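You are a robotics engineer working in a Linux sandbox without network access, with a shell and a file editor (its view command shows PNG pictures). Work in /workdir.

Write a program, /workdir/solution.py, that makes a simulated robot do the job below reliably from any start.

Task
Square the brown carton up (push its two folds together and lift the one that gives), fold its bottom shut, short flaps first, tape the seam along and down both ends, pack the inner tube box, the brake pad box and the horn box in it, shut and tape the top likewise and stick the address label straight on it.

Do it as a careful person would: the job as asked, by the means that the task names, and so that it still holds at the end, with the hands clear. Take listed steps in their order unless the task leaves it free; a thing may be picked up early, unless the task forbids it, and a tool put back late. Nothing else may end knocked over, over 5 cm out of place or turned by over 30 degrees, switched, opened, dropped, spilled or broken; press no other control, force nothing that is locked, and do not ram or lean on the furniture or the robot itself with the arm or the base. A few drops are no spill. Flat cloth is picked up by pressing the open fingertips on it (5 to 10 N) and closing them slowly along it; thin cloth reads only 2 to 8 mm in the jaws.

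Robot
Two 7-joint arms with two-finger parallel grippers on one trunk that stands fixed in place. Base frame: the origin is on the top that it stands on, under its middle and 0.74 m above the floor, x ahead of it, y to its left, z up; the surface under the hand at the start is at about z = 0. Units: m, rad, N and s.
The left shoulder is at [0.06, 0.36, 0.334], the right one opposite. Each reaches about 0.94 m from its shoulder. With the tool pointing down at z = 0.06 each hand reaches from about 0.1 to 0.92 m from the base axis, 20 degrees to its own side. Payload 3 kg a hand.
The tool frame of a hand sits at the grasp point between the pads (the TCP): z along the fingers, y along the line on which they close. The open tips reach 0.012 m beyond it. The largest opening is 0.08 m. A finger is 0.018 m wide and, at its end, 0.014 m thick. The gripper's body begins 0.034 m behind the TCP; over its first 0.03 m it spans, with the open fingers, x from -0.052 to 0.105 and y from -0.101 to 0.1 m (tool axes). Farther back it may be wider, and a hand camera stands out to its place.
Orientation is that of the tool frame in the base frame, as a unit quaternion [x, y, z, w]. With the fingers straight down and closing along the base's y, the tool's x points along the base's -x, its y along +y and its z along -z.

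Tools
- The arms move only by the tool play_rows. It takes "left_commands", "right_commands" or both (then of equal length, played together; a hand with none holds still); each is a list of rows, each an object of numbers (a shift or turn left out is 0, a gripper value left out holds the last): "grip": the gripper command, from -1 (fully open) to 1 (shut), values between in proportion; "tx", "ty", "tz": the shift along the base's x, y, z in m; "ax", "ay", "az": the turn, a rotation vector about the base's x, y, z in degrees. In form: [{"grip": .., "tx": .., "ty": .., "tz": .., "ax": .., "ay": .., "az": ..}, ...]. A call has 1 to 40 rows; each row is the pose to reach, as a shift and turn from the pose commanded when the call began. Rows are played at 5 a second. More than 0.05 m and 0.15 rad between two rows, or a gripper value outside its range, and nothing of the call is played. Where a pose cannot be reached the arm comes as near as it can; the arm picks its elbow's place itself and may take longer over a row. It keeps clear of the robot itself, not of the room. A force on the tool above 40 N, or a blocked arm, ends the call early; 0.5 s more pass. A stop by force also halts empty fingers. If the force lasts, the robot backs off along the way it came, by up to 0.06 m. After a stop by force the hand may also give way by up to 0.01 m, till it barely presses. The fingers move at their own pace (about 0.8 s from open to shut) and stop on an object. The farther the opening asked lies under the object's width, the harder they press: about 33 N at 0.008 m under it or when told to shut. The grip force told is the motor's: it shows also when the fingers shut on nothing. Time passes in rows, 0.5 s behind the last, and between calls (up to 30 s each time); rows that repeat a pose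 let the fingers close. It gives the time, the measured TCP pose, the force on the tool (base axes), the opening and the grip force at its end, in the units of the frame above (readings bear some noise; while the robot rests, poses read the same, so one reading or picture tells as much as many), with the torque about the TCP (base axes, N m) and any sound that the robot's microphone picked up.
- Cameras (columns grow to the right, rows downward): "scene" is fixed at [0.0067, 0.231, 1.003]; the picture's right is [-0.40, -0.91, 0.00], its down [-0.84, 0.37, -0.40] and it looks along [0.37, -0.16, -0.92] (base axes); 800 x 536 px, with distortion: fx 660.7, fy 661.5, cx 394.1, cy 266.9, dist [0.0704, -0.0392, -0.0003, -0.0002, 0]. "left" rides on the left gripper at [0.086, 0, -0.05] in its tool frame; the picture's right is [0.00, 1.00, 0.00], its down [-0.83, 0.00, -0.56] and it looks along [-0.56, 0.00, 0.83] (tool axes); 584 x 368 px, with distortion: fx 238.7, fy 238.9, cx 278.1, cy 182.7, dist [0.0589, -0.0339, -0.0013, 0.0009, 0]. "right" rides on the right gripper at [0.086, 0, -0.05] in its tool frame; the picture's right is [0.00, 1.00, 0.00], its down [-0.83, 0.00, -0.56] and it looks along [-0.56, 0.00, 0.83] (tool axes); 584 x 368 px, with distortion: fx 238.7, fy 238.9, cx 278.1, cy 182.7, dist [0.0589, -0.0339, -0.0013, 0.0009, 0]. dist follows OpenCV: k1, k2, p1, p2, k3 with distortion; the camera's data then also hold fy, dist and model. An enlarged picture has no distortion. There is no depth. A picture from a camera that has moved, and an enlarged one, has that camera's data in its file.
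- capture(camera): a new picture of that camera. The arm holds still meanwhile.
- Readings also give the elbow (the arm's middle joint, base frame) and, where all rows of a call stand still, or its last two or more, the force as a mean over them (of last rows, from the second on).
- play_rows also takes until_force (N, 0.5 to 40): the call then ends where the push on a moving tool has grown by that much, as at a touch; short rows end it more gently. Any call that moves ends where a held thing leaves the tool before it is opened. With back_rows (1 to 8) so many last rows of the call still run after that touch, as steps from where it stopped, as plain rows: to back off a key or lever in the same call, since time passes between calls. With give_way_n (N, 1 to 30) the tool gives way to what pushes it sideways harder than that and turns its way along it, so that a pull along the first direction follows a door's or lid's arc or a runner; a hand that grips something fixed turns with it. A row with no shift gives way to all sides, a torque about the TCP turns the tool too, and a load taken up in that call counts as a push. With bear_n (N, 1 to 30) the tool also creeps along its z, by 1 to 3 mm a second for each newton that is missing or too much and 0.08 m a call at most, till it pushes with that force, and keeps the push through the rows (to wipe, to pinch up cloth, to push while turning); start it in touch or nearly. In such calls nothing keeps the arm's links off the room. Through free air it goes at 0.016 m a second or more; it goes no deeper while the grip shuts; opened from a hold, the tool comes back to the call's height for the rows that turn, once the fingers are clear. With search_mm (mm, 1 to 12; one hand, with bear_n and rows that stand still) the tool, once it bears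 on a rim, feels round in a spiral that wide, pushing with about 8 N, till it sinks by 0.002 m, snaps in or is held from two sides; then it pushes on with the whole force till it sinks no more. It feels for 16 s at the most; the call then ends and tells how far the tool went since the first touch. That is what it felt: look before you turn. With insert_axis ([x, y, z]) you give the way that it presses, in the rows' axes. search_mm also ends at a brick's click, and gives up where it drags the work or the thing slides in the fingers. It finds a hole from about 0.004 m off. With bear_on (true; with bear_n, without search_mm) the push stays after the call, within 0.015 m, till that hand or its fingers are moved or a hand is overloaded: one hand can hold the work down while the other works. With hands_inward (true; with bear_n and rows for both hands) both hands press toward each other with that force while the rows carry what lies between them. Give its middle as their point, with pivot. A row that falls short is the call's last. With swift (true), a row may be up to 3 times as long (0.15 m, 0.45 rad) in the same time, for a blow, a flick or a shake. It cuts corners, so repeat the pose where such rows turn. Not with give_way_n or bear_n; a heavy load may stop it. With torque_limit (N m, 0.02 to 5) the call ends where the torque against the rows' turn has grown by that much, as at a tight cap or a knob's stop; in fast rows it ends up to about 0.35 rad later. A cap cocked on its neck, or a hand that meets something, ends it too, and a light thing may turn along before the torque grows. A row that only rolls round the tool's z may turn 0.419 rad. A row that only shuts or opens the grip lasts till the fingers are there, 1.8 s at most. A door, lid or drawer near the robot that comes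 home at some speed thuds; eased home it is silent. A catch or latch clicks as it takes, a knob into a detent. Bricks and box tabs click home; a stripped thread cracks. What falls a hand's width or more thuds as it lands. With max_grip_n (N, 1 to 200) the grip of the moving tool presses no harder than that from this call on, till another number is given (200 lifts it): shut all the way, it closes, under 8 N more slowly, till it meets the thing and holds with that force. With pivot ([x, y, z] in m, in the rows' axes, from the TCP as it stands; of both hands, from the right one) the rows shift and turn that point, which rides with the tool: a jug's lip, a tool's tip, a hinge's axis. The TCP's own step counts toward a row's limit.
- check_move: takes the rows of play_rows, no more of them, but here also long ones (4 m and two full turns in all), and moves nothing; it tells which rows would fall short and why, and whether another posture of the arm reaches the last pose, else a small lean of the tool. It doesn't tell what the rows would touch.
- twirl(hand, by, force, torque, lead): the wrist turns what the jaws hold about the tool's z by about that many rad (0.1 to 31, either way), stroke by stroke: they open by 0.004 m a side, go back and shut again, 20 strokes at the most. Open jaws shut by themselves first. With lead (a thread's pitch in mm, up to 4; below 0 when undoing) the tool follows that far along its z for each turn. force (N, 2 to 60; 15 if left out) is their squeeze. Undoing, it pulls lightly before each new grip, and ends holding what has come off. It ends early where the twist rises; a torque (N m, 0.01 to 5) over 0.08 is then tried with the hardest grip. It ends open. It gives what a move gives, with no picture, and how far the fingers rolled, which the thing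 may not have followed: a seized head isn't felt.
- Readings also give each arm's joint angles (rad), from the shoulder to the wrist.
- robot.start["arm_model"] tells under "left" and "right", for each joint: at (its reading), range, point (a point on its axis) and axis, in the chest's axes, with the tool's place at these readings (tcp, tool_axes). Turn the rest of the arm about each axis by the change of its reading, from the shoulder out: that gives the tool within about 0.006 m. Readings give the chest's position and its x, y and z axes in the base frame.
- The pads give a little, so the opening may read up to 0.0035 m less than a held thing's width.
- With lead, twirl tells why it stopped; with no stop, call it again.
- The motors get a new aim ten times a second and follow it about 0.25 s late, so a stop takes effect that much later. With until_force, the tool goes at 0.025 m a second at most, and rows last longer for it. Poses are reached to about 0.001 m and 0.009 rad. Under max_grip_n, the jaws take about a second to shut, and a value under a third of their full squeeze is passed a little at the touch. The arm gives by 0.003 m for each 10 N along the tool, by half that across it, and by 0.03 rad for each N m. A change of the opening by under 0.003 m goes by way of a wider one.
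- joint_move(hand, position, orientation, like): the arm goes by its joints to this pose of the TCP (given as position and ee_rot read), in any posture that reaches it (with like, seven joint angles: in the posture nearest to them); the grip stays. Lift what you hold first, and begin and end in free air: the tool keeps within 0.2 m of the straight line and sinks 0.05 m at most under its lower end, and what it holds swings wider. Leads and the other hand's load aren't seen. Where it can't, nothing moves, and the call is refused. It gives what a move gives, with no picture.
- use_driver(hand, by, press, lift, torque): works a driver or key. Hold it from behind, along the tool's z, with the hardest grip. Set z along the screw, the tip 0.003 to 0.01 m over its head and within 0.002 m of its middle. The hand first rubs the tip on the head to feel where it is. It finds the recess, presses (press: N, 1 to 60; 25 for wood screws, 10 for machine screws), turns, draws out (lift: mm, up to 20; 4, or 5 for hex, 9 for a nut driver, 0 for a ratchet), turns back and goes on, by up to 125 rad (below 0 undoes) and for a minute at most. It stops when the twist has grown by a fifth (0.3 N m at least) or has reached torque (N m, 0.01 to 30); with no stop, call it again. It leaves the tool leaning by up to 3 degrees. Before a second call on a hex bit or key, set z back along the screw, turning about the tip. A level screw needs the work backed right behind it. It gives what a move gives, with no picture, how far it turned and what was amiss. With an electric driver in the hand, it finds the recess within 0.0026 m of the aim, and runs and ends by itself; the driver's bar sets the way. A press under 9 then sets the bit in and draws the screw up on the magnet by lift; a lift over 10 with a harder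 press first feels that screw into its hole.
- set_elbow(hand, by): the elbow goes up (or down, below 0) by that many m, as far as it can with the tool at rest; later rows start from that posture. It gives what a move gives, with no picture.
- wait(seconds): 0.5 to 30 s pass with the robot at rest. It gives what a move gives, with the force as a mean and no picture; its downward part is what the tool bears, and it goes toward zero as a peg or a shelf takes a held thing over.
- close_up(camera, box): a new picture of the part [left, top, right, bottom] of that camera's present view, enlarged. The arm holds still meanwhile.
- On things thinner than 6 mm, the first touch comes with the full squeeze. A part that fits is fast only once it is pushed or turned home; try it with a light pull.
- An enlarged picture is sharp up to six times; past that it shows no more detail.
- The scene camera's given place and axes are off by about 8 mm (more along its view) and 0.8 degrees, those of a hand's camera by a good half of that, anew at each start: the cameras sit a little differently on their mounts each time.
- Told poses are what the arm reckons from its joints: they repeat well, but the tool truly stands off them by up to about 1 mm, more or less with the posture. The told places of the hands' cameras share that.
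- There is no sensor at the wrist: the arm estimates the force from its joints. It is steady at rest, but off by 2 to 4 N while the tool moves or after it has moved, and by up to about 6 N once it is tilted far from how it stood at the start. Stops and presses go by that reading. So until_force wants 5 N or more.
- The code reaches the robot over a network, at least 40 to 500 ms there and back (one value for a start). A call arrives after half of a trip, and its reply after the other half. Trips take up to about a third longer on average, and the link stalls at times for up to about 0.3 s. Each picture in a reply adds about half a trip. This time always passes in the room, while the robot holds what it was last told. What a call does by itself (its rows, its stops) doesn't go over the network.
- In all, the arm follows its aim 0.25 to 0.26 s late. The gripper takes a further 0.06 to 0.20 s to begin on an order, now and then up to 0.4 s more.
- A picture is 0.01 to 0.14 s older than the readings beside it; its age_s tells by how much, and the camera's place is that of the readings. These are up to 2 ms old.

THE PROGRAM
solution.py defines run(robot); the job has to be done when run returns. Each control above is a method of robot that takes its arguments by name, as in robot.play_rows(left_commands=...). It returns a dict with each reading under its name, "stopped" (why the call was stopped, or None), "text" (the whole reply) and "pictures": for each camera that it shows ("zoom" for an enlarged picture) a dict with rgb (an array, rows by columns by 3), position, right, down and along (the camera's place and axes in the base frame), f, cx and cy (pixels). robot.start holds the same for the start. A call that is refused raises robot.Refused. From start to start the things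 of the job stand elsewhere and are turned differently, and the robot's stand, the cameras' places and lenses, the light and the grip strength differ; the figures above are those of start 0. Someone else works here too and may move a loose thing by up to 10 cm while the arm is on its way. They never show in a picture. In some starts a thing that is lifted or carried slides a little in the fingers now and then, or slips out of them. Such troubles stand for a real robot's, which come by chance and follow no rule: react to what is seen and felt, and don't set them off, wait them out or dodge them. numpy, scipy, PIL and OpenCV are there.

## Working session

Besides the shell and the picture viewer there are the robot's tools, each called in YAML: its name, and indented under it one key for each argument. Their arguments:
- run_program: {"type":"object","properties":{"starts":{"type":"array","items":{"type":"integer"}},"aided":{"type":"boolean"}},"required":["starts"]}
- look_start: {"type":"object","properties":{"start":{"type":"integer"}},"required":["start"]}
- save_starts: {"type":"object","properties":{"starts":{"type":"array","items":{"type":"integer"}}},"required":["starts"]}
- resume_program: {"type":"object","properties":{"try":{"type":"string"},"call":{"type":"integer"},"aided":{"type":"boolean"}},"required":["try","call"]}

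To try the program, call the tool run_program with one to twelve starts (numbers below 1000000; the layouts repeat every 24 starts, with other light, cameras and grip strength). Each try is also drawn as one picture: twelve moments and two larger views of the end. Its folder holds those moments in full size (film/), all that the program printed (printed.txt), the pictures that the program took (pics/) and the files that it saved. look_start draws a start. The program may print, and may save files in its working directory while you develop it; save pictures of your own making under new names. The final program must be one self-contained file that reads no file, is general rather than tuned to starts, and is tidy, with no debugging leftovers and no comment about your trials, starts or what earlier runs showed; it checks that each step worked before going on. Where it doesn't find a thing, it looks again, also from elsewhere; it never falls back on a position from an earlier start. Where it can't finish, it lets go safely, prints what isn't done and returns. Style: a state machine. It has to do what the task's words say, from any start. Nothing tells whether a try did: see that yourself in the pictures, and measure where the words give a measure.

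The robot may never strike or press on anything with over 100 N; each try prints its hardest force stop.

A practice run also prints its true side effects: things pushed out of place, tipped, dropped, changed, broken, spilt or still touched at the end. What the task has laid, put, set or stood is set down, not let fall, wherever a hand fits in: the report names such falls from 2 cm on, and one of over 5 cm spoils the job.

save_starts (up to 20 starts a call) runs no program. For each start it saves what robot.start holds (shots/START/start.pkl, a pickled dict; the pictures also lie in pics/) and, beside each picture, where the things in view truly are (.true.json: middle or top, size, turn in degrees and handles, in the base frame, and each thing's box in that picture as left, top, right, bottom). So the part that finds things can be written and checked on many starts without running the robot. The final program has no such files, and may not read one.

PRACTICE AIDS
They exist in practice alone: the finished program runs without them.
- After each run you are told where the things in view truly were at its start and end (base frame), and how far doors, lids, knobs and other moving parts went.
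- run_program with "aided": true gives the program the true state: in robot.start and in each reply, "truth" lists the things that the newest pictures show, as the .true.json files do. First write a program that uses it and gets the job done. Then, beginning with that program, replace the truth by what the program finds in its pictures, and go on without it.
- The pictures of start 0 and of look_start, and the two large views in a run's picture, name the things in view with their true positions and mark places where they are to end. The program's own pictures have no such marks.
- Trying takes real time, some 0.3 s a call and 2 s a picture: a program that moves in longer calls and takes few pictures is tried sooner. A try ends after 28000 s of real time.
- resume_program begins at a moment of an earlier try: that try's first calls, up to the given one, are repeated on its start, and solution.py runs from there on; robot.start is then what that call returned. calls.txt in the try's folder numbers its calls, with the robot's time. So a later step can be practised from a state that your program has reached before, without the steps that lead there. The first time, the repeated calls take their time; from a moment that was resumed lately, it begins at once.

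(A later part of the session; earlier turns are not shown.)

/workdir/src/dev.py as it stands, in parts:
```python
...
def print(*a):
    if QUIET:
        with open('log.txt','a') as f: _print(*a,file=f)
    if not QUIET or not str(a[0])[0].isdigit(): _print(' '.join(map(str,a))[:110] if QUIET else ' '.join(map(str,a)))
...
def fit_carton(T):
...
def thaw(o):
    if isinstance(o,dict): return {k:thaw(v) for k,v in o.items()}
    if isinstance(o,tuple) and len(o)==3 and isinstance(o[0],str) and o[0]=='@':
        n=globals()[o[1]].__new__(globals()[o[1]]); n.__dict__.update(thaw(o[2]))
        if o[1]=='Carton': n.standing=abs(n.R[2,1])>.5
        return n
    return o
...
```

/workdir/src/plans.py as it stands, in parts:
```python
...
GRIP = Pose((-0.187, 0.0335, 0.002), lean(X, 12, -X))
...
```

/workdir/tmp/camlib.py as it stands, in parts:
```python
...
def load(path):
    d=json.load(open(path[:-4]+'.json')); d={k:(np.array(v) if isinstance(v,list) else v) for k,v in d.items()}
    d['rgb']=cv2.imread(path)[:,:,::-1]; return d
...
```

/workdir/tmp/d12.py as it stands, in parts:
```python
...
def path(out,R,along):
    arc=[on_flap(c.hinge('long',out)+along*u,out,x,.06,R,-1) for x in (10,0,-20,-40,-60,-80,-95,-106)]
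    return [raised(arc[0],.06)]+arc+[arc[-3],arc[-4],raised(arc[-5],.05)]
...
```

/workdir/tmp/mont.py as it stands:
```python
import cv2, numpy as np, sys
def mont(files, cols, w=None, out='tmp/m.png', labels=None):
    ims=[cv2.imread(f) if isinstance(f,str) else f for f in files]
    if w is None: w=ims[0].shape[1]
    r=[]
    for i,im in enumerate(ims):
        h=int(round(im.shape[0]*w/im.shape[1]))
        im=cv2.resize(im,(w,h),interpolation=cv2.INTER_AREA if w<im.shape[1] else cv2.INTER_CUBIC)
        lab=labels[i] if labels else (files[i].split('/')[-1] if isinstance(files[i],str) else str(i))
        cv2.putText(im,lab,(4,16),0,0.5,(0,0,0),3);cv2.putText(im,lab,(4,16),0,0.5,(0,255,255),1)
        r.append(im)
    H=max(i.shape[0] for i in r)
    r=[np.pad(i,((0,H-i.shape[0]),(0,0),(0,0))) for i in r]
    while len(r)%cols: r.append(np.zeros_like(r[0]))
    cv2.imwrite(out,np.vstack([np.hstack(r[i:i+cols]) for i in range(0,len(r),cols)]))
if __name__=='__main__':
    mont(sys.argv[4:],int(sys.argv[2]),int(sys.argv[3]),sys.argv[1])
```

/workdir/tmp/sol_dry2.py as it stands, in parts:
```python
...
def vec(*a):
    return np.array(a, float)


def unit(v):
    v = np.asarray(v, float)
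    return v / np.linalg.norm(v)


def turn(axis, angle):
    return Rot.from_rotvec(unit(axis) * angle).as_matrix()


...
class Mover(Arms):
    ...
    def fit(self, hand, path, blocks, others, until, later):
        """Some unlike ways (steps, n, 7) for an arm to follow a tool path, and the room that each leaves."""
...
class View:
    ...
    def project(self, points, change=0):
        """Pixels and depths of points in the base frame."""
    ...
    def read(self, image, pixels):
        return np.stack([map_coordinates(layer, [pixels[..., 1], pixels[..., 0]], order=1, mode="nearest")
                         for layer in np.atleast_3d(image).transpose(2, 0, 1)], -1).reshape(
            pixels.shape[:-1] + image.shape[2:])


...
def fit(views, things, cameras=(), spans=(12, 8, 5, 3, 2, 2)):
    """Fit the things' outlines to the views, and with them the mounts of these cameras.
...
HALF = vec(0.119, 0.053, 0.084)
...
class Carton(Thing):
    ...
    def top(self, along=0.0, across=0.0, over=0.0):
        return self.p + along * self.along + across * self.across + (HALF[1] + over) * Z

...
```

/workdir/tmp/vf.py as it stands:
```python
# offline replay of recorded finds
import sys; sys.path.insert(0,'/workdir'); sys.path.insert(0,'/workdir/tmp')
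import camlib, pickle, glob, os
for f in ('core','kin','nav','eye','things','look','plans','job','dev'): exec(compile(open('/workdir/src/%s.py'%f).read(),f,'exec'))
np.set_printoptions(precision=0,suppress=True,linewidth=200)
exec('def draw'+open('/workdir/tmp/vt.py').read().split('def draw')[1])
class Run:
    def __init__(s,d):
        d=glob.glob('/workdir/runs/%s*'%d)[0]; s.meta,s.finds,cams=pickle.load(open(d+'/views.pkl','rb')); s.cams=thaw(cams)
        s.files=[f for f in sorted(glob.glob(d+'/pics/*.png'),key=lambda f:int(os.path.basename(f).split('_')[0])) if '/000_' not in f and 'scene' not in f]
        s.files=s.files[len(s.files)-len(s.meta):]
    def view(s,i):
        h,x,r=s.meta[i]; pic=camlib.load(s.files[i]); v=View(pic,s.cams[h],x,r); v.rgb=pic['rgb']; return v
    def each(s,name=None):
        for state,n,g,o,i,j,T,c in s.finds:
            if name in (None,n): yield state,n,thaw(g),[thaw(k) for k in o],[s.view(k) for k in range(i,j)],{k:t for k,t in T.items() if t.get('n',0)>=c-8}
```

```bash
cd /workdir; python3 tmp/lr.py 058_start5 0 350 385 right 'tape gun' | cut -c1-200; python3 - <<'P'
import json,glob,os
fs=sorted(glob.glob('/workdir/runs/058_start5/pics/*.png'),key=lambda f:int(os.path.basename(f).split('_')[0]))
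print([os.path.basename(f) for f in fs if 520<=int(os.path.basename(f).split('_')[0])<=555])
P
```

```text
350 play_ r[ 282 -460 31] z[-21 3 -98] F[-1 -0 -1] w22.0 C[271 1 131] 1.4 [90 90 90 90] tape gun[ 331 -449 29] y-8.0 t0
351 wait r[ 282 -460 31] z[-21 3 -98] F[-1 0 -0] w22.0 C[271 1 131] 1.4 [90 90 90 90] tape gun[ 331 -449 29] y-8.0 t0
353 play_ r[ 282 -460 61] z[-22 3 -98] F[ 0 -1 -5] w22.0 C[271 2 131] 1.4 [90 90 90 90] tape gun[ 331 -449 58] y-8.0 t1
354 play_ r[ 322 -459 131] z[-21 3 -98] F[-0 -1 -6] w22.0 C[271 1 131] 1.4 [90 90 90 90] tape gun[ 371 -449 128] y-8.0 t1
355 joint r[ 530 -304 296] z[ 42 35 -84] F[-1 1 -6] w22.0 C[271 1 131] 1.5 [90 90 90 90] tape gun[ 579 -314 305] y-32.0 t31
356 joint r[ 569 -117 579] z[ 61 76 -24] F[ 0 -0 -6] w22.0 C[271 1 131] 1.5 [90 90 90 90] tape gun[ 614 -139 584] y-34.0 t78
357 joint r[268 212 429] z[-98 0 20] F[-0 -0 -3] w22.0 C[271 1 131] 1.5 [90 90 90 90] tape gun[250 225 385] y-165.0 t110
358 wait r[270 212 429] z[-98 0 21] F[-0 -1 -3] w22.0 C[271 1 131] 1.5 [90 90 90 90] tape gun[251 225 385] y-166.0 t110
360 play_ r[270 212 429] z[-98 0 21] F[-0 -1 -3] w22.0 C[271 1 131] 1.5 [90 90 90 90] tape gun[251 225 385] y-166.0 t110
361 play_ r[270 212 429] z[-98 0 21] F[ 0 -1 -3] w22.0 C[275 3 132] -0.2 [88 48 88 48] tape gun[251 225 385] y-166.0 t110
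362 joint r[270 212 429] z[-98 0 21] F[-2 0 -4] w22.0 C[275 2 132] -0.2 [88 48 88 48] tape gun[251 225 385] y-166.0 t110
363 joint r[270 212 429] z[-98 0 21] F[-1 -0 -4] w22.0 C[275 2 132] -0.2 [88 48 88 48] tape gun[251 225 385] y-166.0 t110
364 joint r[270 212 429] z[-98 0 21] F[-1 -1 -4] w22.0 C[275 2 132] -0.2 [88 48 88 48] tape gun[251 225 385] y-166.0 t110
365 joint r[ 429 -349 371] z[-31 -6 -95] F[ 0 -1 -5] w22.0 C[ 383 -122 132] 0.3 [87 47 87 47] tape gun[ 465 -366 340] y-49.0 t34
366 joint r[ 321 -459 131] z[-21 2 -98] F[ 1 0 -5] w22.0 C[ 383 -122 132] 0.4 [87 47 87 47] tape gun[ 361 -447 103] y-8.0 t32
367 play_ r[ 281 -459 61] z[-20 2 -98] F[-0 -0 -1] w22.0 C[ 383 -122 132] 0.4 [87 47 nan 47] tape gun[ 329 -448 50] y-8.0 t9
368 play_ r[ 282 -459 32] z[-21 3 -98] F[-1 2 2] w22.0 C[ 383 -122 132] 0.4 [87 47 nan 47] tape gun[ 331 -448 29] y-7.0 t0
369 play_ r[ 282 -459 31] z[-21 3 -98] F[-0 0 -0] w80.0 C[ 383 -122 132] 0.4 [87 47 nan 47] tape gun[ 331 -448 29] y-7.0 t0
370 play_ r[ 296 -461 100] z[-21 3 -98] F[-1 0 -0] w80.0 C[ 383 -122 132] 0.4 [87 47 nan 47] tape gun[ 331 -448 29] y-7.0 t0
371 joint r[ 296 -461 100] z[-21 3 -98] F[ 0 -1 -2] w80.0 C[ 383 -122 132] 0.3 [87 47 87 47] tape gun[ 331 -448 29] y-7.0 t0
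372 wait r[ 296 -461 100] z[-21 3 -98] F[-0 -1 -2] w80.0 C[ 383 -122 132] 0.3 [87 47 87 47] tape gun[ 331 -448 29] y-7.0 t0
374 joint r[ 296 -461 100] z[-21 3 -98] F[-0 -1 -0] w80.0 C[ 383 -122 132] 0.4 [87 47 nan 47] tape gun[ 331 -448 29] y-7.0 t0
375 joint r[ 328 -317 163] z[-47 -61 -64] F[ 0 -1 -2] w80.0 C[371 -77 132] -0.1 [87 48 87 47] tape gun[ 331 -448 29] y-7.0 t0
376 joint r[ 278 -228 271] z[-95 6 -30] F[-1 0 -2] w80.0 C[371 -77 132] -0.1 [87 48 87 47]
377 joint r[316 -78 451] z[ -1 3 -100] F[-0 -1 -2] w80.0 C[372 -61 132] 1.0 [87 48 87 47]
378 wait r[317 -78 451] z[ -1 3 -100] F[-1 -1 -2] w80.0 C[372 -61 132] 1.0 [87 48 87 47]
380 joint r[ 404 -380 355] z[-63 0 -78] F[-1 0 1] w80.0 C[372 -60 131] 1.0 [87 48 87 47] tape gun[ 331 -448 29] y-7.0 t0
381 wait r[ 404 -380 355] z[-63 -0 -78] F[-1 0 1] w80.0 C[372 -60 131] 1.0 [87 48 87 47] tape gun[ 331 -448 29] y-7.0 t0
383 joint r[ 405 -199 341] z[ 13 0 -99] F[ 0 -0 -2] w80.0 C[372 -60 132] 1.0 [87 48 87 47]
384 wait r[ 405 -199 341] z[ 13 0 -99] F[-0 0 -2] w80.0 C[372 -60 132] 1.0 [87 48 87 47]
['530_right.png', '533_right.png', '536_right.png', '539_right.png', '545_right.png', '549_right.png']
```

```bash
cd /workdir; python3 tmp/lr.py 058_start5 0 385 416 left,right | cut -c1-200; cd runs/058_start5/pics; python3 /workdir/tmp/mont.py /workdir/tmp/m.png 2 584 530_right.png 533_right.png 536_right.png 539_right.png; ls | grep -E '^5[2-4][0-9]_.*png'
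```

```text
386 joint l[484 550 415] z[ 0 0 -100] F[ 1 -2 -1] w80.0 r[ 320 -163 345] z[ 0 -16 -99] F[ 1 -0 -1] w80.0 C[372 -60 132] 1.0 [87 48 87 47]
387 wait l[484 550 415] z[ 0 0 -100] F[ 1 -2 -1] w80.0 r[ 320 -163 345] z[ 0 -16 -99] F[ 1 0 -1] w80.0 C[372 -60 132] 1.0 [87 48 87 47]
389 joint l[484 550 415] z[ 0 0 -100] F[ 1 -2 -0] w80.0 r[289 -50 359] z[-33 0 -94] F[ 0 -1 -1] w80.0 C[372 -61 132] 1.0 [87 48 87 47]
390 wait l[484 550 415] z[ 0 0 -100] F[ 1 -2 -0] w80.0 r[289 -50 359] z[-33 0 -94] F[ 0 -1 -1] w80.0 C[372 -61 132] 1.0 [87 48 87 47]
392 joint l[396 603 277] z[-59 -19 -78] F[ 1 -0 1] w80.0 r[289 -50 359] z[-33 0 -94] F[ 0 -1 -1] w80.0 C[372 -61 132] 1.0 [87 48 87 47]
393 joint l[404 450 355] z[-63 -0 -78] F[ 2 -2 -0] w80.0 r[289 -50 359] z[-33 0 -94] F[-0 -0 -1] w80.0 C[372 -61 132] 1.0 [87 48 87 47]
394 wait l[404 450 355] z[-63 -0 -78] F[ 2 -2 -0] w80.0 r[289 -50 359] z[-33 0 -94] F[-0 -0 -1] w80.0 C[372 -61 132] 1.0 [87 48 87 47]
396 joint l[405 300 340] z[ 13 0 -99] F[ 1 -1 0] w80.0 r[289 -50 359] z[-33 0 -94] F[-1 0 -1] w80.0 C[372 -61 132] 1.0 [87 48 87 47]
397 wait l[405 300 340] z[ 13 0 -99] F[ 1 -1 -0] w80.0 r[289 -50 359] z[-33 0 -94] F[-1 -0 -1] w80.0 C[372 -61 132] 1.0 [87 48 87 47]
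399 joint l[320 214 344] z[ 0 16 -99] F[ 1 -0 -1] w80.0 r[289 -50 359] z[-33 0 -94] F[-0 -1 -1] w80.0 C[372 -61 132] 1.0 [87 48 87 47]
400 wait l[320 214 344] z[ -0 16 -99] F[ 1 -1 -0] w80.0 r[289 -50 359] z[-33 0 -94] F[-0 -1 -1] w80.0 C[372 -61 132] 1.0 [87 48 87 47]
402 joint l[320 213 344] z[ 0 16 -99] F[ 0 -1 -1] w80.0 r[ 402 -317 194] z[-66 9 -75] F[-2 0 7] w79.6 C[ 434 -169 156] 2.0 [101 81 89 49]
403 joint l[320 213 344] z[ -0 16 -99] F[ 0 -2 -0] w80.0 r[ 484 -549 415] z[ 0 0 -100] F[ 0 -1 -2] w80.0 C[ 394 -208 132] 29.6 [87 48 87 47]
404 joint l[288 50 359] z[-33 0 -94] F[ 1 -1 -2] w80.0 r[ 484 -549 415] z[ -0 0 -100] F[ 0 -2 -1] w80.0 C[ 394 -208 132] 29.7 [87 48 87 47]
405 wait l[288 50 359] z[-33 0 -94] F[ 1 -2 -1] w80.0 r[ 484 -549 415] z[ -0 0 -100] F[ 1 -1 -1] w80.0 C[ 394 -208 132] 29.7 [87 48 87 47]
407 joint l[421 91 217] z[-36 -67 -65] F[ 1 0 -1] w80.0 r[ 484 -549 415] z[ -0 0 -100] F[ 1 -1 -2] w80.0 C[ 394 -208 131] 29.6 [87 48 87 47]
408 joint l[421 91 217] z[-36 -67 -65] F[ 0 0 -1] w80.0 r[ 528 -690 512] z[ -3 -3 -100] F[-0 -0 -2] w80.0 C[ 394 -208 131] 29.6 [87 48 87 47]
409 joint l[421 92 217] z[-36 -67 -65] F[ 0 0 -0] w80.0 r[ 399 -782 192] z[ 23 48 -85] F[-0 0 -1] w80.0 C[ 394 -208 131] 29.6 [87 48 87 47]
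410 joint l[421 92 217] z[-36 -67 -65] F[-0 -1 -1] w80.0 r[ 426 -209 217] z[-38 66 -65] F[-0 -0 1] w80.0 C[ 348 -148 132] 39.7 [87 47 87 47]
411 play_ l[421 92 217] z[-36 -68 -64] F[-1 -1 1] w0.0 r[ 426 -210 217] z[-38 66 -65] F[0 1 0] w0.0 C[ 348 -147 132] 40.0 [87 46 87 47]
412 wait l[421 92 217] z[-36 -68 -64] F[-0 -1 0] w0.0 r[ 426 -210 217] z[-38 66 -65] F[-0 1 0] w0.0 C[ 348 -147 132] 40.0 [87 46 87 47]
414 wait l[421 92 217] z[-36 -68 -64] F[-0 -1 0] w0.0 r[ 426 -210 217] z[-38 66 -65] F[0 1 0] w0.0 C[ 348 -148 132] 39.9 [87 46 87 47]
416 play_ l[422 92 177] z[-36 -68 -64] F[ 0 0 -1] w0.0 r[ 430 -211 190] z[-39 66 -65] F[-0 0 6] w0.0 C[ 343 -154 131] 38.3 [118 42 88 56] stopped in row 4 (right hand): the force on the tool passed it
530_right.png
533_right.png
536_right.png
539_right.png
545_right.png
549_right.png
```

View /workdir/tmp/m.png

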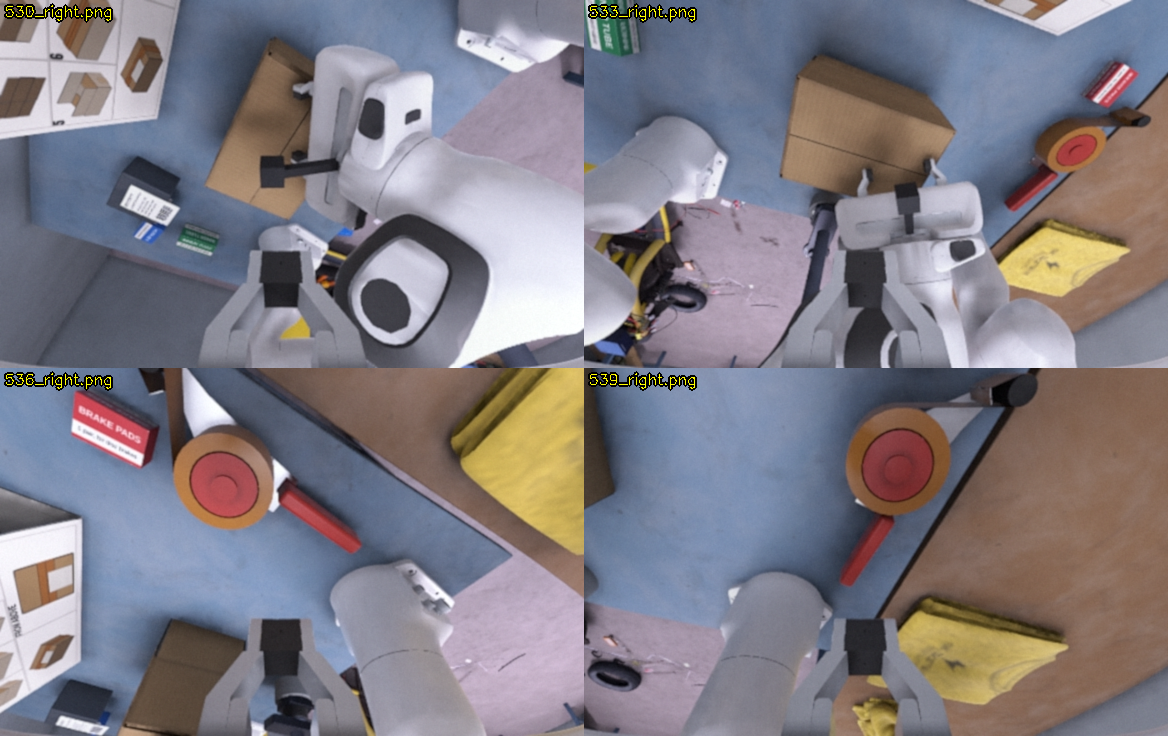

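```bash
cd /workdir/tmp; cat > q6.py <<'P'
from vf import *
import sys
r=Run(sys.argv[1])
out=[]
for k,f in enumerate(r.finds):
    if f[0]=='check_tape':
        j=f[5]; nxt=r.finds[k+1][4] if k+1<len(r.finds) else len(r.meta)
        print(f[0],f[4],j,nxt,[os.path.basename(x) for x in r.files[j:nxt]])
        out+=r.files[j:nxt]
os.system('python3 mont.py m.png 2 584 '+' '.join(out[:int(sys.argv[2])]))
P
python3 q6.py 058_start5 4
```

```text
check_tape 86 88 90 ['594_left.png', '599_left.png']
check_tape 90 92 93 ['614_right.png']
check_tape 100 102 104 ['696_left.png', '701_left.png']
check_tape 104 106 107 ['716_right.png']
check_tape 124 126 128 ['874_left.png', '879_left.png']
check_tape 128 130 131 ['894_right.png']
check_tape 138 140 142 ['978_left.png', '984_left.png']
check_tape 142 144 144 []
```

View /workdir/tmp/m.png

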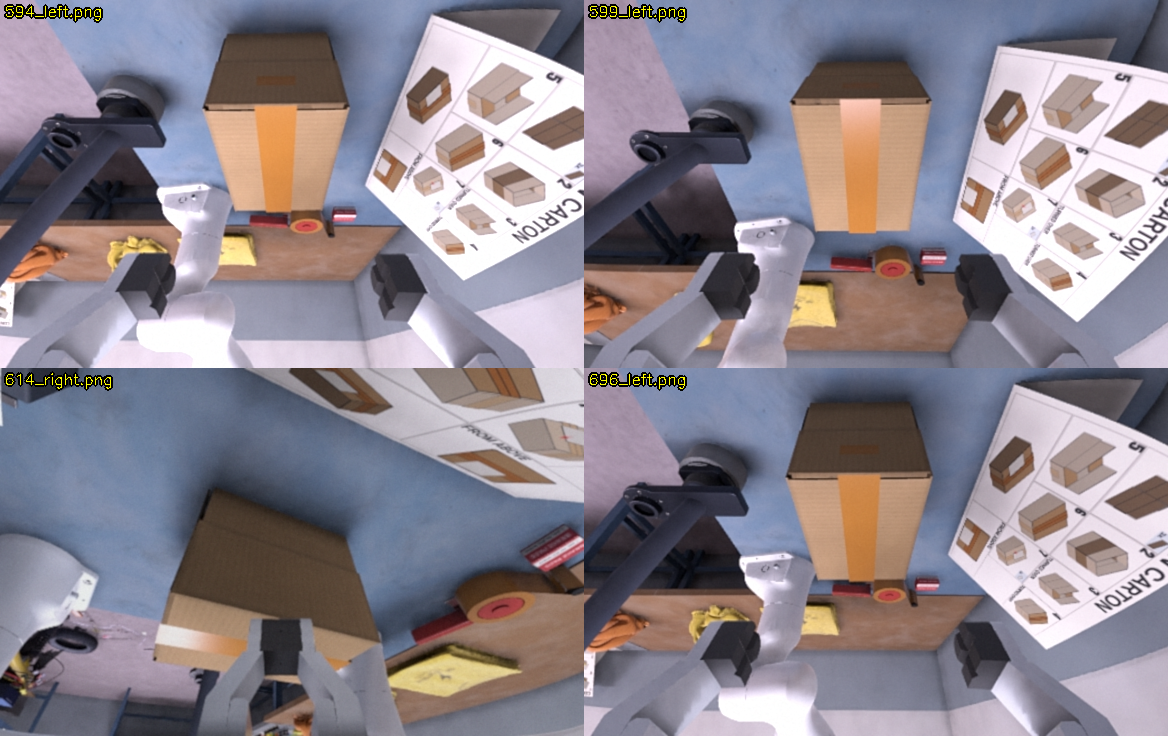

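```bash
cd /workdir/tmp; cat > q7.py <<'P'
from vf import *
import sys
tiles=[]
for name in sys.argv[1:]:
    r=Run(name)
    for k,f in enumerate(r.finds):
        if f[0]=='check_tape':
            j=f[5]; nxt=r.finds[k+1][4] if k+1<len(r.finds) else len(r.meta)
            c=thaw(f[2]); c=fit([r.view(i) for i in range(f[4],f[5])],[c])[0]; seen=set()
            for i in range(j,min(nxt,j+3)):
                v=r.view(i); h=r.meta[i][0]; end=-1 if h=='left' else 1
                if h in seen or (v.p-c.p)@c.along*end<0.15: continue
                seen.add(h)
                s=np.arange(-0.05,0.09,.0006)[:,None]; t=np.arange(-.06,.06,.0006)[None,:]
                P=c.top()+(t+0*s)[...,None]*c.across+(end*(HALF[0]+np.minimum(s,0))+0*t)[...,None]*c.along-(np.maximum(s,0)+0*t)[...,None]*Z
                px=v.project(P)[0]; im=np.uint8(np.clip(v.read(np.float32(v.rgb),px)*1.5,0,255)).copy()
                cv2.putText(im,'%s %s%d %d'%(name[-7:].replace('_start',':'),h[0],c.end,i),(2,12),0,.42,(255,255,255),1); tiles.append(im)
while len(tiles)%6: tiles.append(0*tiles[0])
from PIL import Image
Image.fromarray(np.vstack([np.hstack(tiles[i:i+6]) for i in range(0,len(tiles),6)])).save('m.png')
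P
python3 q7.py 058_start5 058_start3 058_start4 058_start12 057_start0 057_start12 056_start16
```

```text
(no output)
```

View /workdir/tmp/m.png

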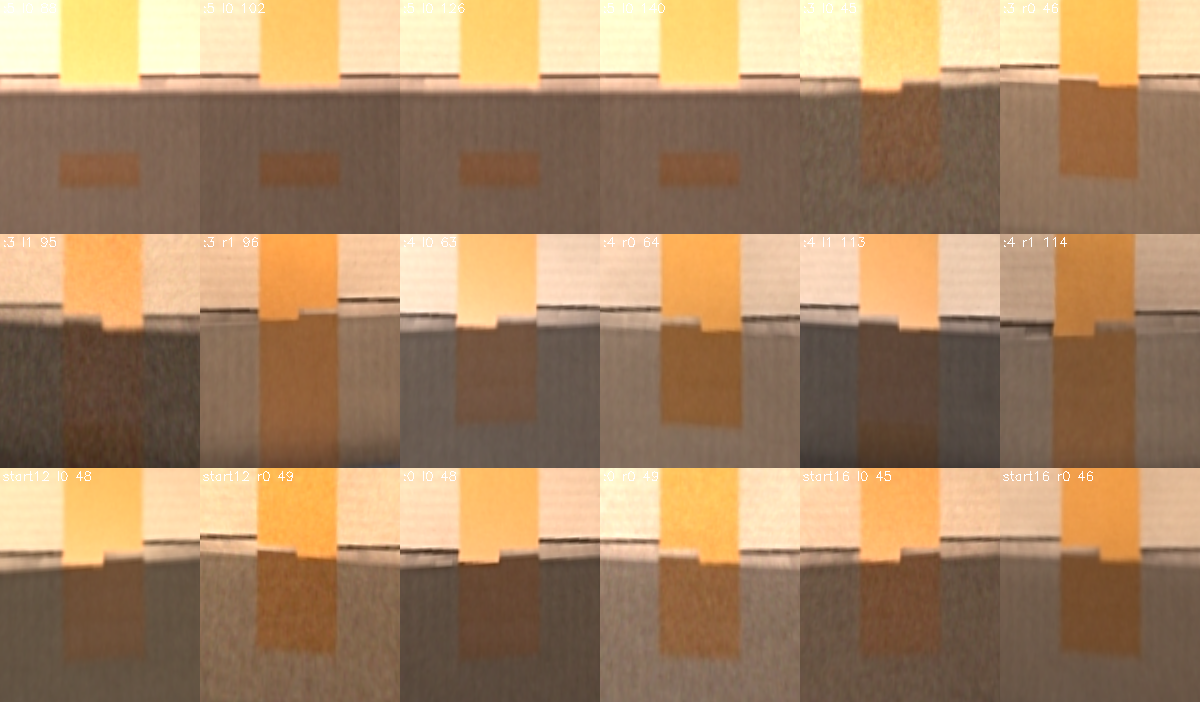

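```bash
cd /workdir; cat > tmp/tp.py <<'P'
# roller path during taping relative to the true carton: tp.py RUN...
import pickle,sys,numpy as np
sys.path.insert(0,'/workdir'); import solution as S
np.set_printoptions(precision=1,suppress=True,linewidth=200)
for run in sys.argv[1:]:
    L=[e for e in pickle.load(open('/workdir/runs/%s/log.pkl'%run,'rb')) if e[0]!='refused']
    print(run); last=None; f=None
    for i,(n,k,r) in enumerate(L):
        T={t['name']:t for t in r.get('truth',[])}
        f=S.fit_carton(T) or f
        if n!='play_rows' or 'right_commands' not in k or 'red tape gun' not in T or not f: continue
        R=S.Rot.from_quat(r['right_ee_rot']).as_matrix()
        if R[0,2]>-.9 or r['right_width']>.03 or r['right_width']<.01: continue
        q=T['red tape gun']; c=np.array(q['centre']); h=np.array(q['handles'][0]); G=R@S.GRIP.R.T
        z=G[:,2]; d=c-h; d-=z*(d@z); a0=np.arctan2(*((S.vec(-.1415,.0505,0)-S.vec(-.2345,.0335,0))[1::-1]))
        x=S.turn(z,-a0)@S.unit(d); y=np.cross(z,x); roller=c+.1415*x-.0505*y
        u=f[1][:,0]; rel=roller-f[0]
        print(i,'roller',np.array([rel@u,rel@np.cross(S.Z,u),rel[2]-.053])*1e3,'twist %.1f'%np.degrees(np.arcsin(np.cross(G[:,0],x)@z)),'F',np.array(r['right_wrist_force']),'w%.1f g%.0f'%(r['right_width']*1e3,r['right_grip_force']),'a%.1f'%f[2],r.get('heard',''))
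P
python3 tmp/tp.py 058_start5 | head -30; python3 tmp/tp.py 058_start3 | head -12;  python3 tmp/tp.py 058_start0 | head -10; python3 tmp/tp.py 058_start4 | head -10
```

```text
058_start5
291 roller [-162.7  -19.5   62.6] twist 1.3 F [-0.5 -1.2 -4.7] w22.0 g26 a87.8 
361 roller [-161.6  -23.5   63. ] twist 0.6 F [ 0.1 -0.7 -3. ] w22.0 g26 a88.5 
502 roller [-151.1    3.6  -50.1] twist -0.1 F [-1.  -1.  -3.1] w22.0 g26 a89.9 
503 roller [-129.9    2.6  -51.3] twist -0.1 F [-1.2  3.4 -4.8] w22.0 g25 a89.9 
504 roller [-132.2    2.5  -52.5] twist 1.2 F [-0.3  3.8 -3. ] w22.0 g26 a89.9 rip
505 roller [-79.4   1.1  11.5] twist -0.4 F [-1.   1.5  9.4] w22.0 g26 a89.9 snap, rip
509 roller [99.5  1.1 10.9] twist 0.8 F [-0.4  0.1  2.6] w22.0 g26 a89.9 rip, rip, rip, rip, rip
514 roller [129.6   2.5 -59.6] twist -0.9 F [ 0.5 -3.5 -2.8] w22.0 g26 a89.9 rip
515 roller [136.8   1.7 -57.2] twist -2.0 F [-0.4 -6.2 -0.9] w22.4 g26 a89.9 snap
516 roller [184.1   1.8  27. ] twist -1.7 F [-0.2 -0.1 -4.3] w22.4 g26 a89.9 
601 roller [-151.6    2.8  -50. ] twist 0.0 F [-0.7 -1.  -2.6] w22.0 g26 a89.9 
602 roller [-130.5    2.4  -50.3] twist 0.3 F [-0.4  3.6 -3.6] w22.0 g26 a89.9 
603 roller [-131.     2.4  -50.9] twist 0.5 F [-0.6  3.9 -3.5] w22.0 g26 a89.9 rip
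604 roller [-81.9   0.3  11. ] twist 0.3 F [-0.8  1.3 10.3] w22.0 g26 a89.9 snap, rip
609 roller [98.9  1.8 10.8] twist 0.6 F [ 0.1 -1.3  3.5] w22.0 g26 a89.9 rip, rip, rip, rip, rip
614 roller [131.    1.1 -60. ] twist -1.4 F [-0.6 -3.9 -2.3] w22.4 g27 a89.9 rip, rip
615 roller [135.7   1.7 -57. ] twist -1.6 F [-0.3 -6.7 -1.3] w22.4 g26 a89.9 snap
616 roller [184.5   1.   27.7] twist -1.9 F [-0.7 -0.5 -3.9] w22.4 g26 a89.9 
702 roller [-162.2  -15.4   63.2] twist 0.5 F [-0.9 -0.9 -1.8] w22.0 g26 a90.0 
772 roller [-149.1    2.9  -50.3] twist -0.3 F [-2.2  0.  -2.9] w22.0 g26 a90.0 
773 roller [-129.5    2.6  -50.3] twist 0.2 F [-1.3  3.8 -4.2] w22.0 g26 a90.0 
774 roller [-130.     2.6  -50.9] twist 0.7 F [-0.7  4.9 -2.9] w22.0 g26 a90.0 rip
775 roller [-79.5   2.5  11.6] twist -0.2 F [-0.7  0.9 10.4] w22.0 g26 a90.0 snap, rip
780 roller [98.7  4.2 11.4] twist 1.5 F [-0.6 -0.9  1.5] w22.0 g26 a90.0 rip, rip, rip, rip, rip
785 roller [131.   3. -60.] twist -1.3 F [-1.1 -4.9 -3. ] w22.0 g26 a90.0 rip, rip
786 roller [135.7   3.3 -57. ] twist -1.4 F [-0.3 -4.9 -1.6] w22.4 g26 a90.0 snap
787 roller [182.4   3.2  28.2] twist -1.2 F [-1.  -2.3 -3.9] w22.4 g26 a90.0 
874 roller [-150.7    2.4  -50. ] twist -0.0 F [ 1.8 -0.5 -3.1] w22.0 g26 a90.0 
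875 roller [-129.8    3.1  -50.3] twist 0.2 F [-0.8  3.9 -3.4] w22.0 g26 a90.0 rip
058_start3
235 roller [-148.3   -0.6  -50.3] twist -0.3 F [ 2.7 -2.7 -4. ] w22.0 g40 a87.7 
236 roller [-131.5   -1.   -52.3] twist 0.5 F [ 2.4  2.5 -4.3] w22.0 g40 a87.7 rip
237 roller [-80.1  -0.5  10.9] twist 0.7 F [ 2.5 -1.2  9.2] w22.0 g40 a87.7 rip, rip, rip
245 roller [100.4   0.8  10.4] twist -0.0 F [ 3.6 -2.1  3.4] w22.0 g40 a87.7 rip, rip, rip, rip, rip
250 roller [130.   -2.3 -57.7] twist 0.1 F [ 3.6 -9.8 -2.9] w22.0 g40 a87.7 rip, rip
251 roller [135.   -1.5 -56.7] twist -0.5 F [ 3.3 -9.6  0.7] w22.0 g40 a87.7 snap
252 roller [181.6  -1.8  28.7] twist -0.3 F [ 2.7 -1.8 -3.7] w22.0 g40 a87.7 
557 roller [-149.9   -1.8  -50.9] twist 0.0 F [ 4.  -2.7 -2.8] w22.0 g40 a87.6 
558 roller [-131.3   -2.6  -51.8] twist 0.4 F [ 2.8  1.9 -4. ] w22.0 g40 a87.6 rip
559 roller [-80.5  -2.9  11. ] twist 0.4 F [ 1.9  1.  10.3] w22.0 g39 a87.6 rip, rip, rip
565 roller [100.1  -2.9  11.4] twist 0.3 F [ 2.4 -1.7  2.5] w22.0 g40 a87.6 rip, rip, rip, rip, rip
058_start0
260 roller [-152.3    2.5  -52.5] twist 0.5 F [ 3.3 -1.1 -6.6] w21.8 g33 a87.7 
261 roller [-129.8    1.8  -52.2] twist -0.1 F [ 2.4  4.4 -8.3] w21.8 g33 a87.7 rip
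262 roller [-123.1    4.2    5.3] twist 10.3 F [ 1.6  7.3 -1.7] w25.4 g33 a87.8 rip, rip
263 roller [-125.1    3.3    3.1] twist 10.5 F [1.7 6.6 2. ] w25.4 g33 a87.8 
264 roller [-127.1    3.     2.8] twist 11.2 F [2.  5.5 5.2] w25.4 g33 a87.8 
265 roller [-127.4    3.4   -0.1] twist 11.3 F [2.3 6.9 0.3] w25.8 g33 a87.8 
271 roller [-126.6    5.7    1.5] twist -0.0 F [ 2.1  0.3 -6.6] w21.8 g33 a87.8 
276 roller [-158.8   11.3  -21.1] twist 0.1 F [ 0.4  0.4 -3.9] w21.8 g33 a87.8 snap
278 roller [-158.8   10.5   69.6] twist -0.2 F [ 2.5 -0.4 -8.6] w21.8 g33 a87.8 
058_start4
331 roller [-150.     5.3  -46.9] twist 0.1 F [-1.7 -2.  -4.3] w21.8 g40 a87.8 
332 roller [-131.     5.3  -47.9] twist 0.6 F [-1.6  3.3 -3.6] w21.8 g40 a87.8 rip
333 roller [-79.8   5.4  10.9] twist 0.3 F [-1.3 -0.2  2.1] w21.8 g40 a87.8 rip, rip
334 roller [-79.8   5.3  11. ] twist 0.3 F [-0.4  0.3  5.5] w21.8 g40 a87.8 
335 roller [-78.4   4.5  11.5] twist -0.1 F [-0.9  0.6 10.9] w21.8 g40 a87.8 
341 roller [100.5   4.   10.4] twist 0.2 F [ 0.6 -1.6  2.5] w21.8 g40 a87.7 rip, rip, rip, rip, rip
346 roller [131.4   2.5 -59. ] twist -0.5 F [-0.9 -9.7 -2.2] w21.8 g40 a87.7 rip, rip
347 roller [134.1   4.  -56.4] twist -0.3 F [ 0.2 -8.5 -2. ] w22.1 g40 a87.7 snap
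348 roller [182.6   2.   28.5] twist -0.6 F [ 0.1 -1.8 -4.9] w22.1 g40 a87.7 
```

```bash
cd /workdir; cat > tmp/dr.py <<'P'
# droop of the held gun per call
import pickle,sys,numpy as np
sys.path.insert(0,'/workdir'); import solution as S
np.set_printoptions(precision=0,suppress=True,linewidth=200)
for run in sys.argv[1:]:
    L=[e for e in pickle.load(open('/workdir/runs/%s/log.pkl'%run,'rb')) if e[0]!='refused']
    print(run); s=''; pc=0;pq=None
    for i,(n,k,r) in enumerate(L):
        T={t['name']:t for t in r.get('truth',[])}; dt=r['clock']-pc if 'clock' in r else 0; pc=r.get('clock',pc)
        if 'right_width' not in r: continue
        q0=np.array(r['right_joint angles']); dq=0 if pq is None else np.abs(q0-pq).max(); pq=q0
        if 'red tape gun' not in T or not .02<r['right_width']<.027:
            if s: print(s); s=''
            continue
        R=S.Rot.from_quat(r['right_ee_rot']).as_matrix(); G=R@S.GRIP.R.T; q=T['red tape gun']
        d=(np.array(q['handles'][0])-q['centre'])@G; a=np.degrees(np.arcsin(d[2]/.093))
        if n=='joint_move' and dq>.01: s+=' %d:%.0f(up%s dq%.1f %.1fs)'%(i,a,str(np.round(G[2]*10).astype(int)).replace(' ',','),dq,dt)
P
python3 tmp/dr.py 058_start5 058_start0| sed 's/,,/,/g;s/\[,/[/g' | cut -c1-330; python3 tmp/lr.py 058_start4 0 697 730 left,right 'label' | cut -c1-250 | sed 's/C\[.*\] label/label/'
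```

```text
058_start5
 117:1(up[0,0,10] dq0.7 3.3s)
 286:22(up[6,5,6] dq0.6 2.2s) 287:22(up[-10,-1,,0] dq1.8 3.9s) 297:22(up[-4,2,9] dq1.1 2.9s) 298:22(up[0,2,10] dq1.1 2.3s) 299:23(up[0,0,10] dq1.0 2.2s)
 355:20(up[3,5,8] dq0.5 2.1s) 356:20(up[-2,9,3] dq0.5 1.7s) 357:20(up[-10,-1,,0] dq1.7 3.5s) 365:32(up[0,-3,10] dq1.5 3.4s) 366:32(up[0,0,10] dq1.5 2.8s)
 497:1(up[-3,0,9] dq0.9 2.4s) 498:1(up[-10,,1,,1] dq1.7 3.7s) 499:1(up[-10,-1,,0] dq0.2 1.1s) 518:1(up[-5,4,7] dq0.7 2.3s) 519:2(up[0,0,10] dq1.0 2.7s)
 596:1(up[-7,2,6] dq1.1 3.0s) 597:1(up[-7,4,6] dq1.0 2.5s) 598:1(up[-10,-1,,0] dq0.7 1.9s) 618:0(up[-10,,2,-1] dq0.6 1.8s) 619:2(up[0,0,10] dq1.5 3.7s)
 696:25(up[8,6,1] dq1.0 3.3s) 697:20(up[6,8,0] dq1.1 3.3s) 698:19(up[-10,-1,,0] dq1.6 3.9s) 707:20(up[-2,3,9] dq1.5 3.8s) 708:20(up[0,1,10] dq0.6 2.6s) 709:20(up[0,0,10] dq0.7 2.1s)
 767:1(up[-5,-5,7] dq1.8 4.0s) 768:2(up[-7,1,7] dq0.7 1.9s) 769:1(up[-10,-1,,0] dq0.8 2.2s) 789:2(up[-8,5,2] dq0.4 1.5s) 790:3(up[0,0,10] dq1.4 3.2s)
 868:1(up[-7,5,4] dq0.9 3.2s) 869:1(up[-9,3,4] dq0.3 1.2s) 870:1(up[-7,2,7] dq0.4 1.4s) 871:1(up[-10,-1,,0] dq0.9 2.4s) 890:1(up[-7,6,2] dq0.7 2.3s) 891:1(up[-4,2,9] dq0.8 1.9s) 892:12(up[0,0,10] dq0.5 1.6s)
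058_start0
 90:0(up[0,0,10] dq0.7 3.1s)
697 joint l[505 203 293] z[ -3 1 -100] F[ 0 -1 -0] w80.1 r[ 276 -188 313] z[ 0 32 -95] F[-2 -2 -0] w79.8 label[454 222 75] y-63.0 t0 label[477 234 38] y-63.0 t0
698 wait l[505 203 293] z[ -3 1 -100] F[ 0 -2 0] w80.1 r[ 276 -188 313] z[ 0 32 -95] F[-1 -2 -0] w79.8 label[454 222 75] y-63.0 t0 label[477 234 38] y-63.0 t0
700 joint l[498 123 180] z[ 25 12 -96] F[-0 -1 0] w80.1 r[ 276 -188 313] z[ 0 32 -95] F[ 1 -1 -1] w79.8 label[454 222 75] y-63.0 t0 label[477 234 38] y-63.0 t0
701 joint l[436 301 144] z[ 25 26 -93] F[-0 -2 -1] w80.1 r[ 276 -188 313] z[ -0 32 -95] F[-1 -2 -0] w79.8 label[454 222 75] y-63.0 t0 label[477 234 38] y-63.0 t0
702 joint l[418 202 135] z[ 45 23 -86] F[-2 -1 0] w80.1 r[ 276 -188 313] z[ 0 32 -95] F[-1 -3 -0] w79.8 label[454 222 75] y-63.0 t0 label[477 234 38] y-63.0 t0
703 play_ l[418 202 135] z[ 45 23 -86] F[-1 -1 0] w59.9 r[ 276 -188 313] z[ 0 32 -95] F[-1 -3 0] w79.8 label[454 222 75] y-63.0 t0 label[477 234 38] y-63.0 t0
704 wait l[418 202 135] z[ 45 23 -86] F[-1 -2 0] w59.9 r[ 276 -188 313] z[ 0 32 -95] F[-1 -3 0] w79.8 label[454 222 75] y-63.0 t0 label[477 234 38] y-63.0 t0
706 play_ l[418 202 84] z[ 45 23 -86] F[-1 -1 0] w59.9 r[ 276 -188 313] z[ 0 32 -95] F[-0 -1 1] w79.8 label[454 222 75] y-63.0 t0 label[477 234 38] y-63.0 t0
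707 play_ l[423 204 107] z[ 45 23 -86] F[ 1 -0 2] w0.0 r[ 276 -188 313] z[ 0 32 -95] F[-0 -0 1] w79.8 label[449 218 107] y-63.0 t58 label[477 234 38] y-63.0 t0
708 play_ l[422 204 136] z[ 45 23 -86] F[-1 -2 -0] w0.3 r[ 276 -188 313] z[ 0 32 -95] F[-2 1 -1] w79.8 label[462 225 105] y-63.0 t31 label[477 234 38] y-63.0 t0
709 play_ l[422 204 217] z[ 45 23 -86] F[-1 -2 1] w0.3 r[ 276 -188 313] z[ 0 32 -95] F[ 0 1 -0] w79.8 label[443 215 164] y-63.0 t67 label[477 234 38] y-63.0 t0
710 joint l[422 204 216] z[ 45 23 -86] F[-2 -1 0] w0.3 r[ 314 -103 211] z[ 2 57 -82] F[-2 -2 1] w79.8 label[444 215 164] y-63.0 t67 label[477 234 38] y-63.0 t0
711 joint l[395 83 282] z[ 59 -3 -81] F[-2 -0 1] w0.3 r[ 314 -103 211] z[ 2 57 -82] F[-3 -2 0] w79.8 label[425 80 232] y-70.0 t65
712 joint l[318 -2 258] z[ -2 -57 -82] F[-1 -0 -0] w0.3 r[ 314 -103 211] z[ 2 57 -82] F[-2 -1 2] w79.8 label[317 -31 206] y-2.0 t117
713 play_ l[318 -2 258] z[ -2 -57 -82] F[-0 -0 0] w0.3 r[ 314 -103 211] z[ 2 57 -82] F[-3 -0 1] w0.0 label[317 -31 207] y-2.0 t117
714 play_ l[319 34 137] z[ -2 -57 -82] F[ 1 -1 3] w0.3 r[ 314 -103 211] z[ 3 57 -82] F[-2 -2 -1] w0.0 label[317 -15 120] y-2.0 t180
715 play_ l[319 35 137] z[ -2 -57 -82] F[0 0 3] w0.3 r[316 -53 141] z[ 3 58 -82] F[-2 -1 -1] w0.0 label[317 -14 120] y-2.0 t180
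716 play_ l[319 35 137] z[ -2 -57 -82] F[-1 -1 4] w0.3 r[316 -53 120] z[ 3 58 -82] F[-0 2 4] w0.0 label[317 -14 120] y-2.0 t180
717 play_ l[320 66 152] z[ -2 -57 -82] F[ 1 -1 -0] w20.2 r[316 -53 120] z[ 3 58 -82] F[-2 -5 7] w0.0 label[317 -6 105] y-2.0 t180
718 play_ l[320 84 196] z[ -2 -57 -82] F[-0 -2 -0] w20.2 r[ 313 -103 211] z[ 2 57 -82] F[-4 -1 -2] w0.0 label[314 -81 155] y-2.0 t117
719 joint l[435 39 234] z[-27 -39 -88] F[ 0 -0 -2] w20.2 r[ 314 -103 211] z[ 3 57 -82] F[-3 -2 -1] w0.0 label[314 -81 155] y-2.0 t117
720 joint l[324 79 371] z[ -2 -3 -100] F[ 0 -2 1] w20.2 r[ 314 -103 211] z[ 2 57 -82] F[-1 -2 -1] w0.0 label[314 -81 155] y-2.0 t117
721 wait l[323 79 370] z[ -2 -3 -100] F[ 1 -2 1] w20.2 r[ 314 -103 211] z[ 3 57 -82] F[-2 -2 0] w0.0 label[314 -81 155] y-2.0 t117
723 joint l[359 235 159] z[-40 53 -75] F[ 1 -2 1] w20.2 r[ 314 -103 211] z[ 3 57 -82] F[-2 -2 1] w0.0 label[314 -81 155] y-2.0 t117 label[477 234 38] y-63.0 t0
724 joint l[484 549 415] z[ 0 -0 -100] F[-0 -2 1] w20.2 r[ 314 -103 211] z[ 2 57 -82] F[-4 -0 0] w0.0 label[314 -81 155] y-2.0 t117
725 joint l[484 549 415] z[ -0 -0 -100] F[ 0 -1 1] w20.2 r[323 -78 372] z[ -2 3 -100] F[-1 -2 -2] w0.0 label[324 -86 312] y30.0 t91
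726 wait l[484 549 415] z[ -0 -0 -100] F[-0 -1 1] w20.2 r[323 -78 371] z[ -2 3 -100] F[-1 -2 -2] w0.0 label[324 -86 312] y30.0 t91
728 play_ l[484 549 415] z[ -0 -0 -100] F[-0 -1 1] w40.3 r[323 -78 371] z[ -2 3 -100] F[-1 -2 -2] w0.0 label[324 -86 312] y30.0 t92
729 play_ l[484 549 415] z[ -0 -0 -100] F[-0 -1 1] w40.3 r[323 -78 371] z[ -2 3 -100] F[-0 -1 -2] w19.9 label[ 348 -144 85] y25.0 t149
730 play_ l[484 549 415] z[ -0 -0 -100] F[-1 -1 -0] w40.3 r[323 -79 461] z[ -2 3 -100] F[-1 -1 -0] w19.9 label[ 372 -154 38] y19.0 t138
```

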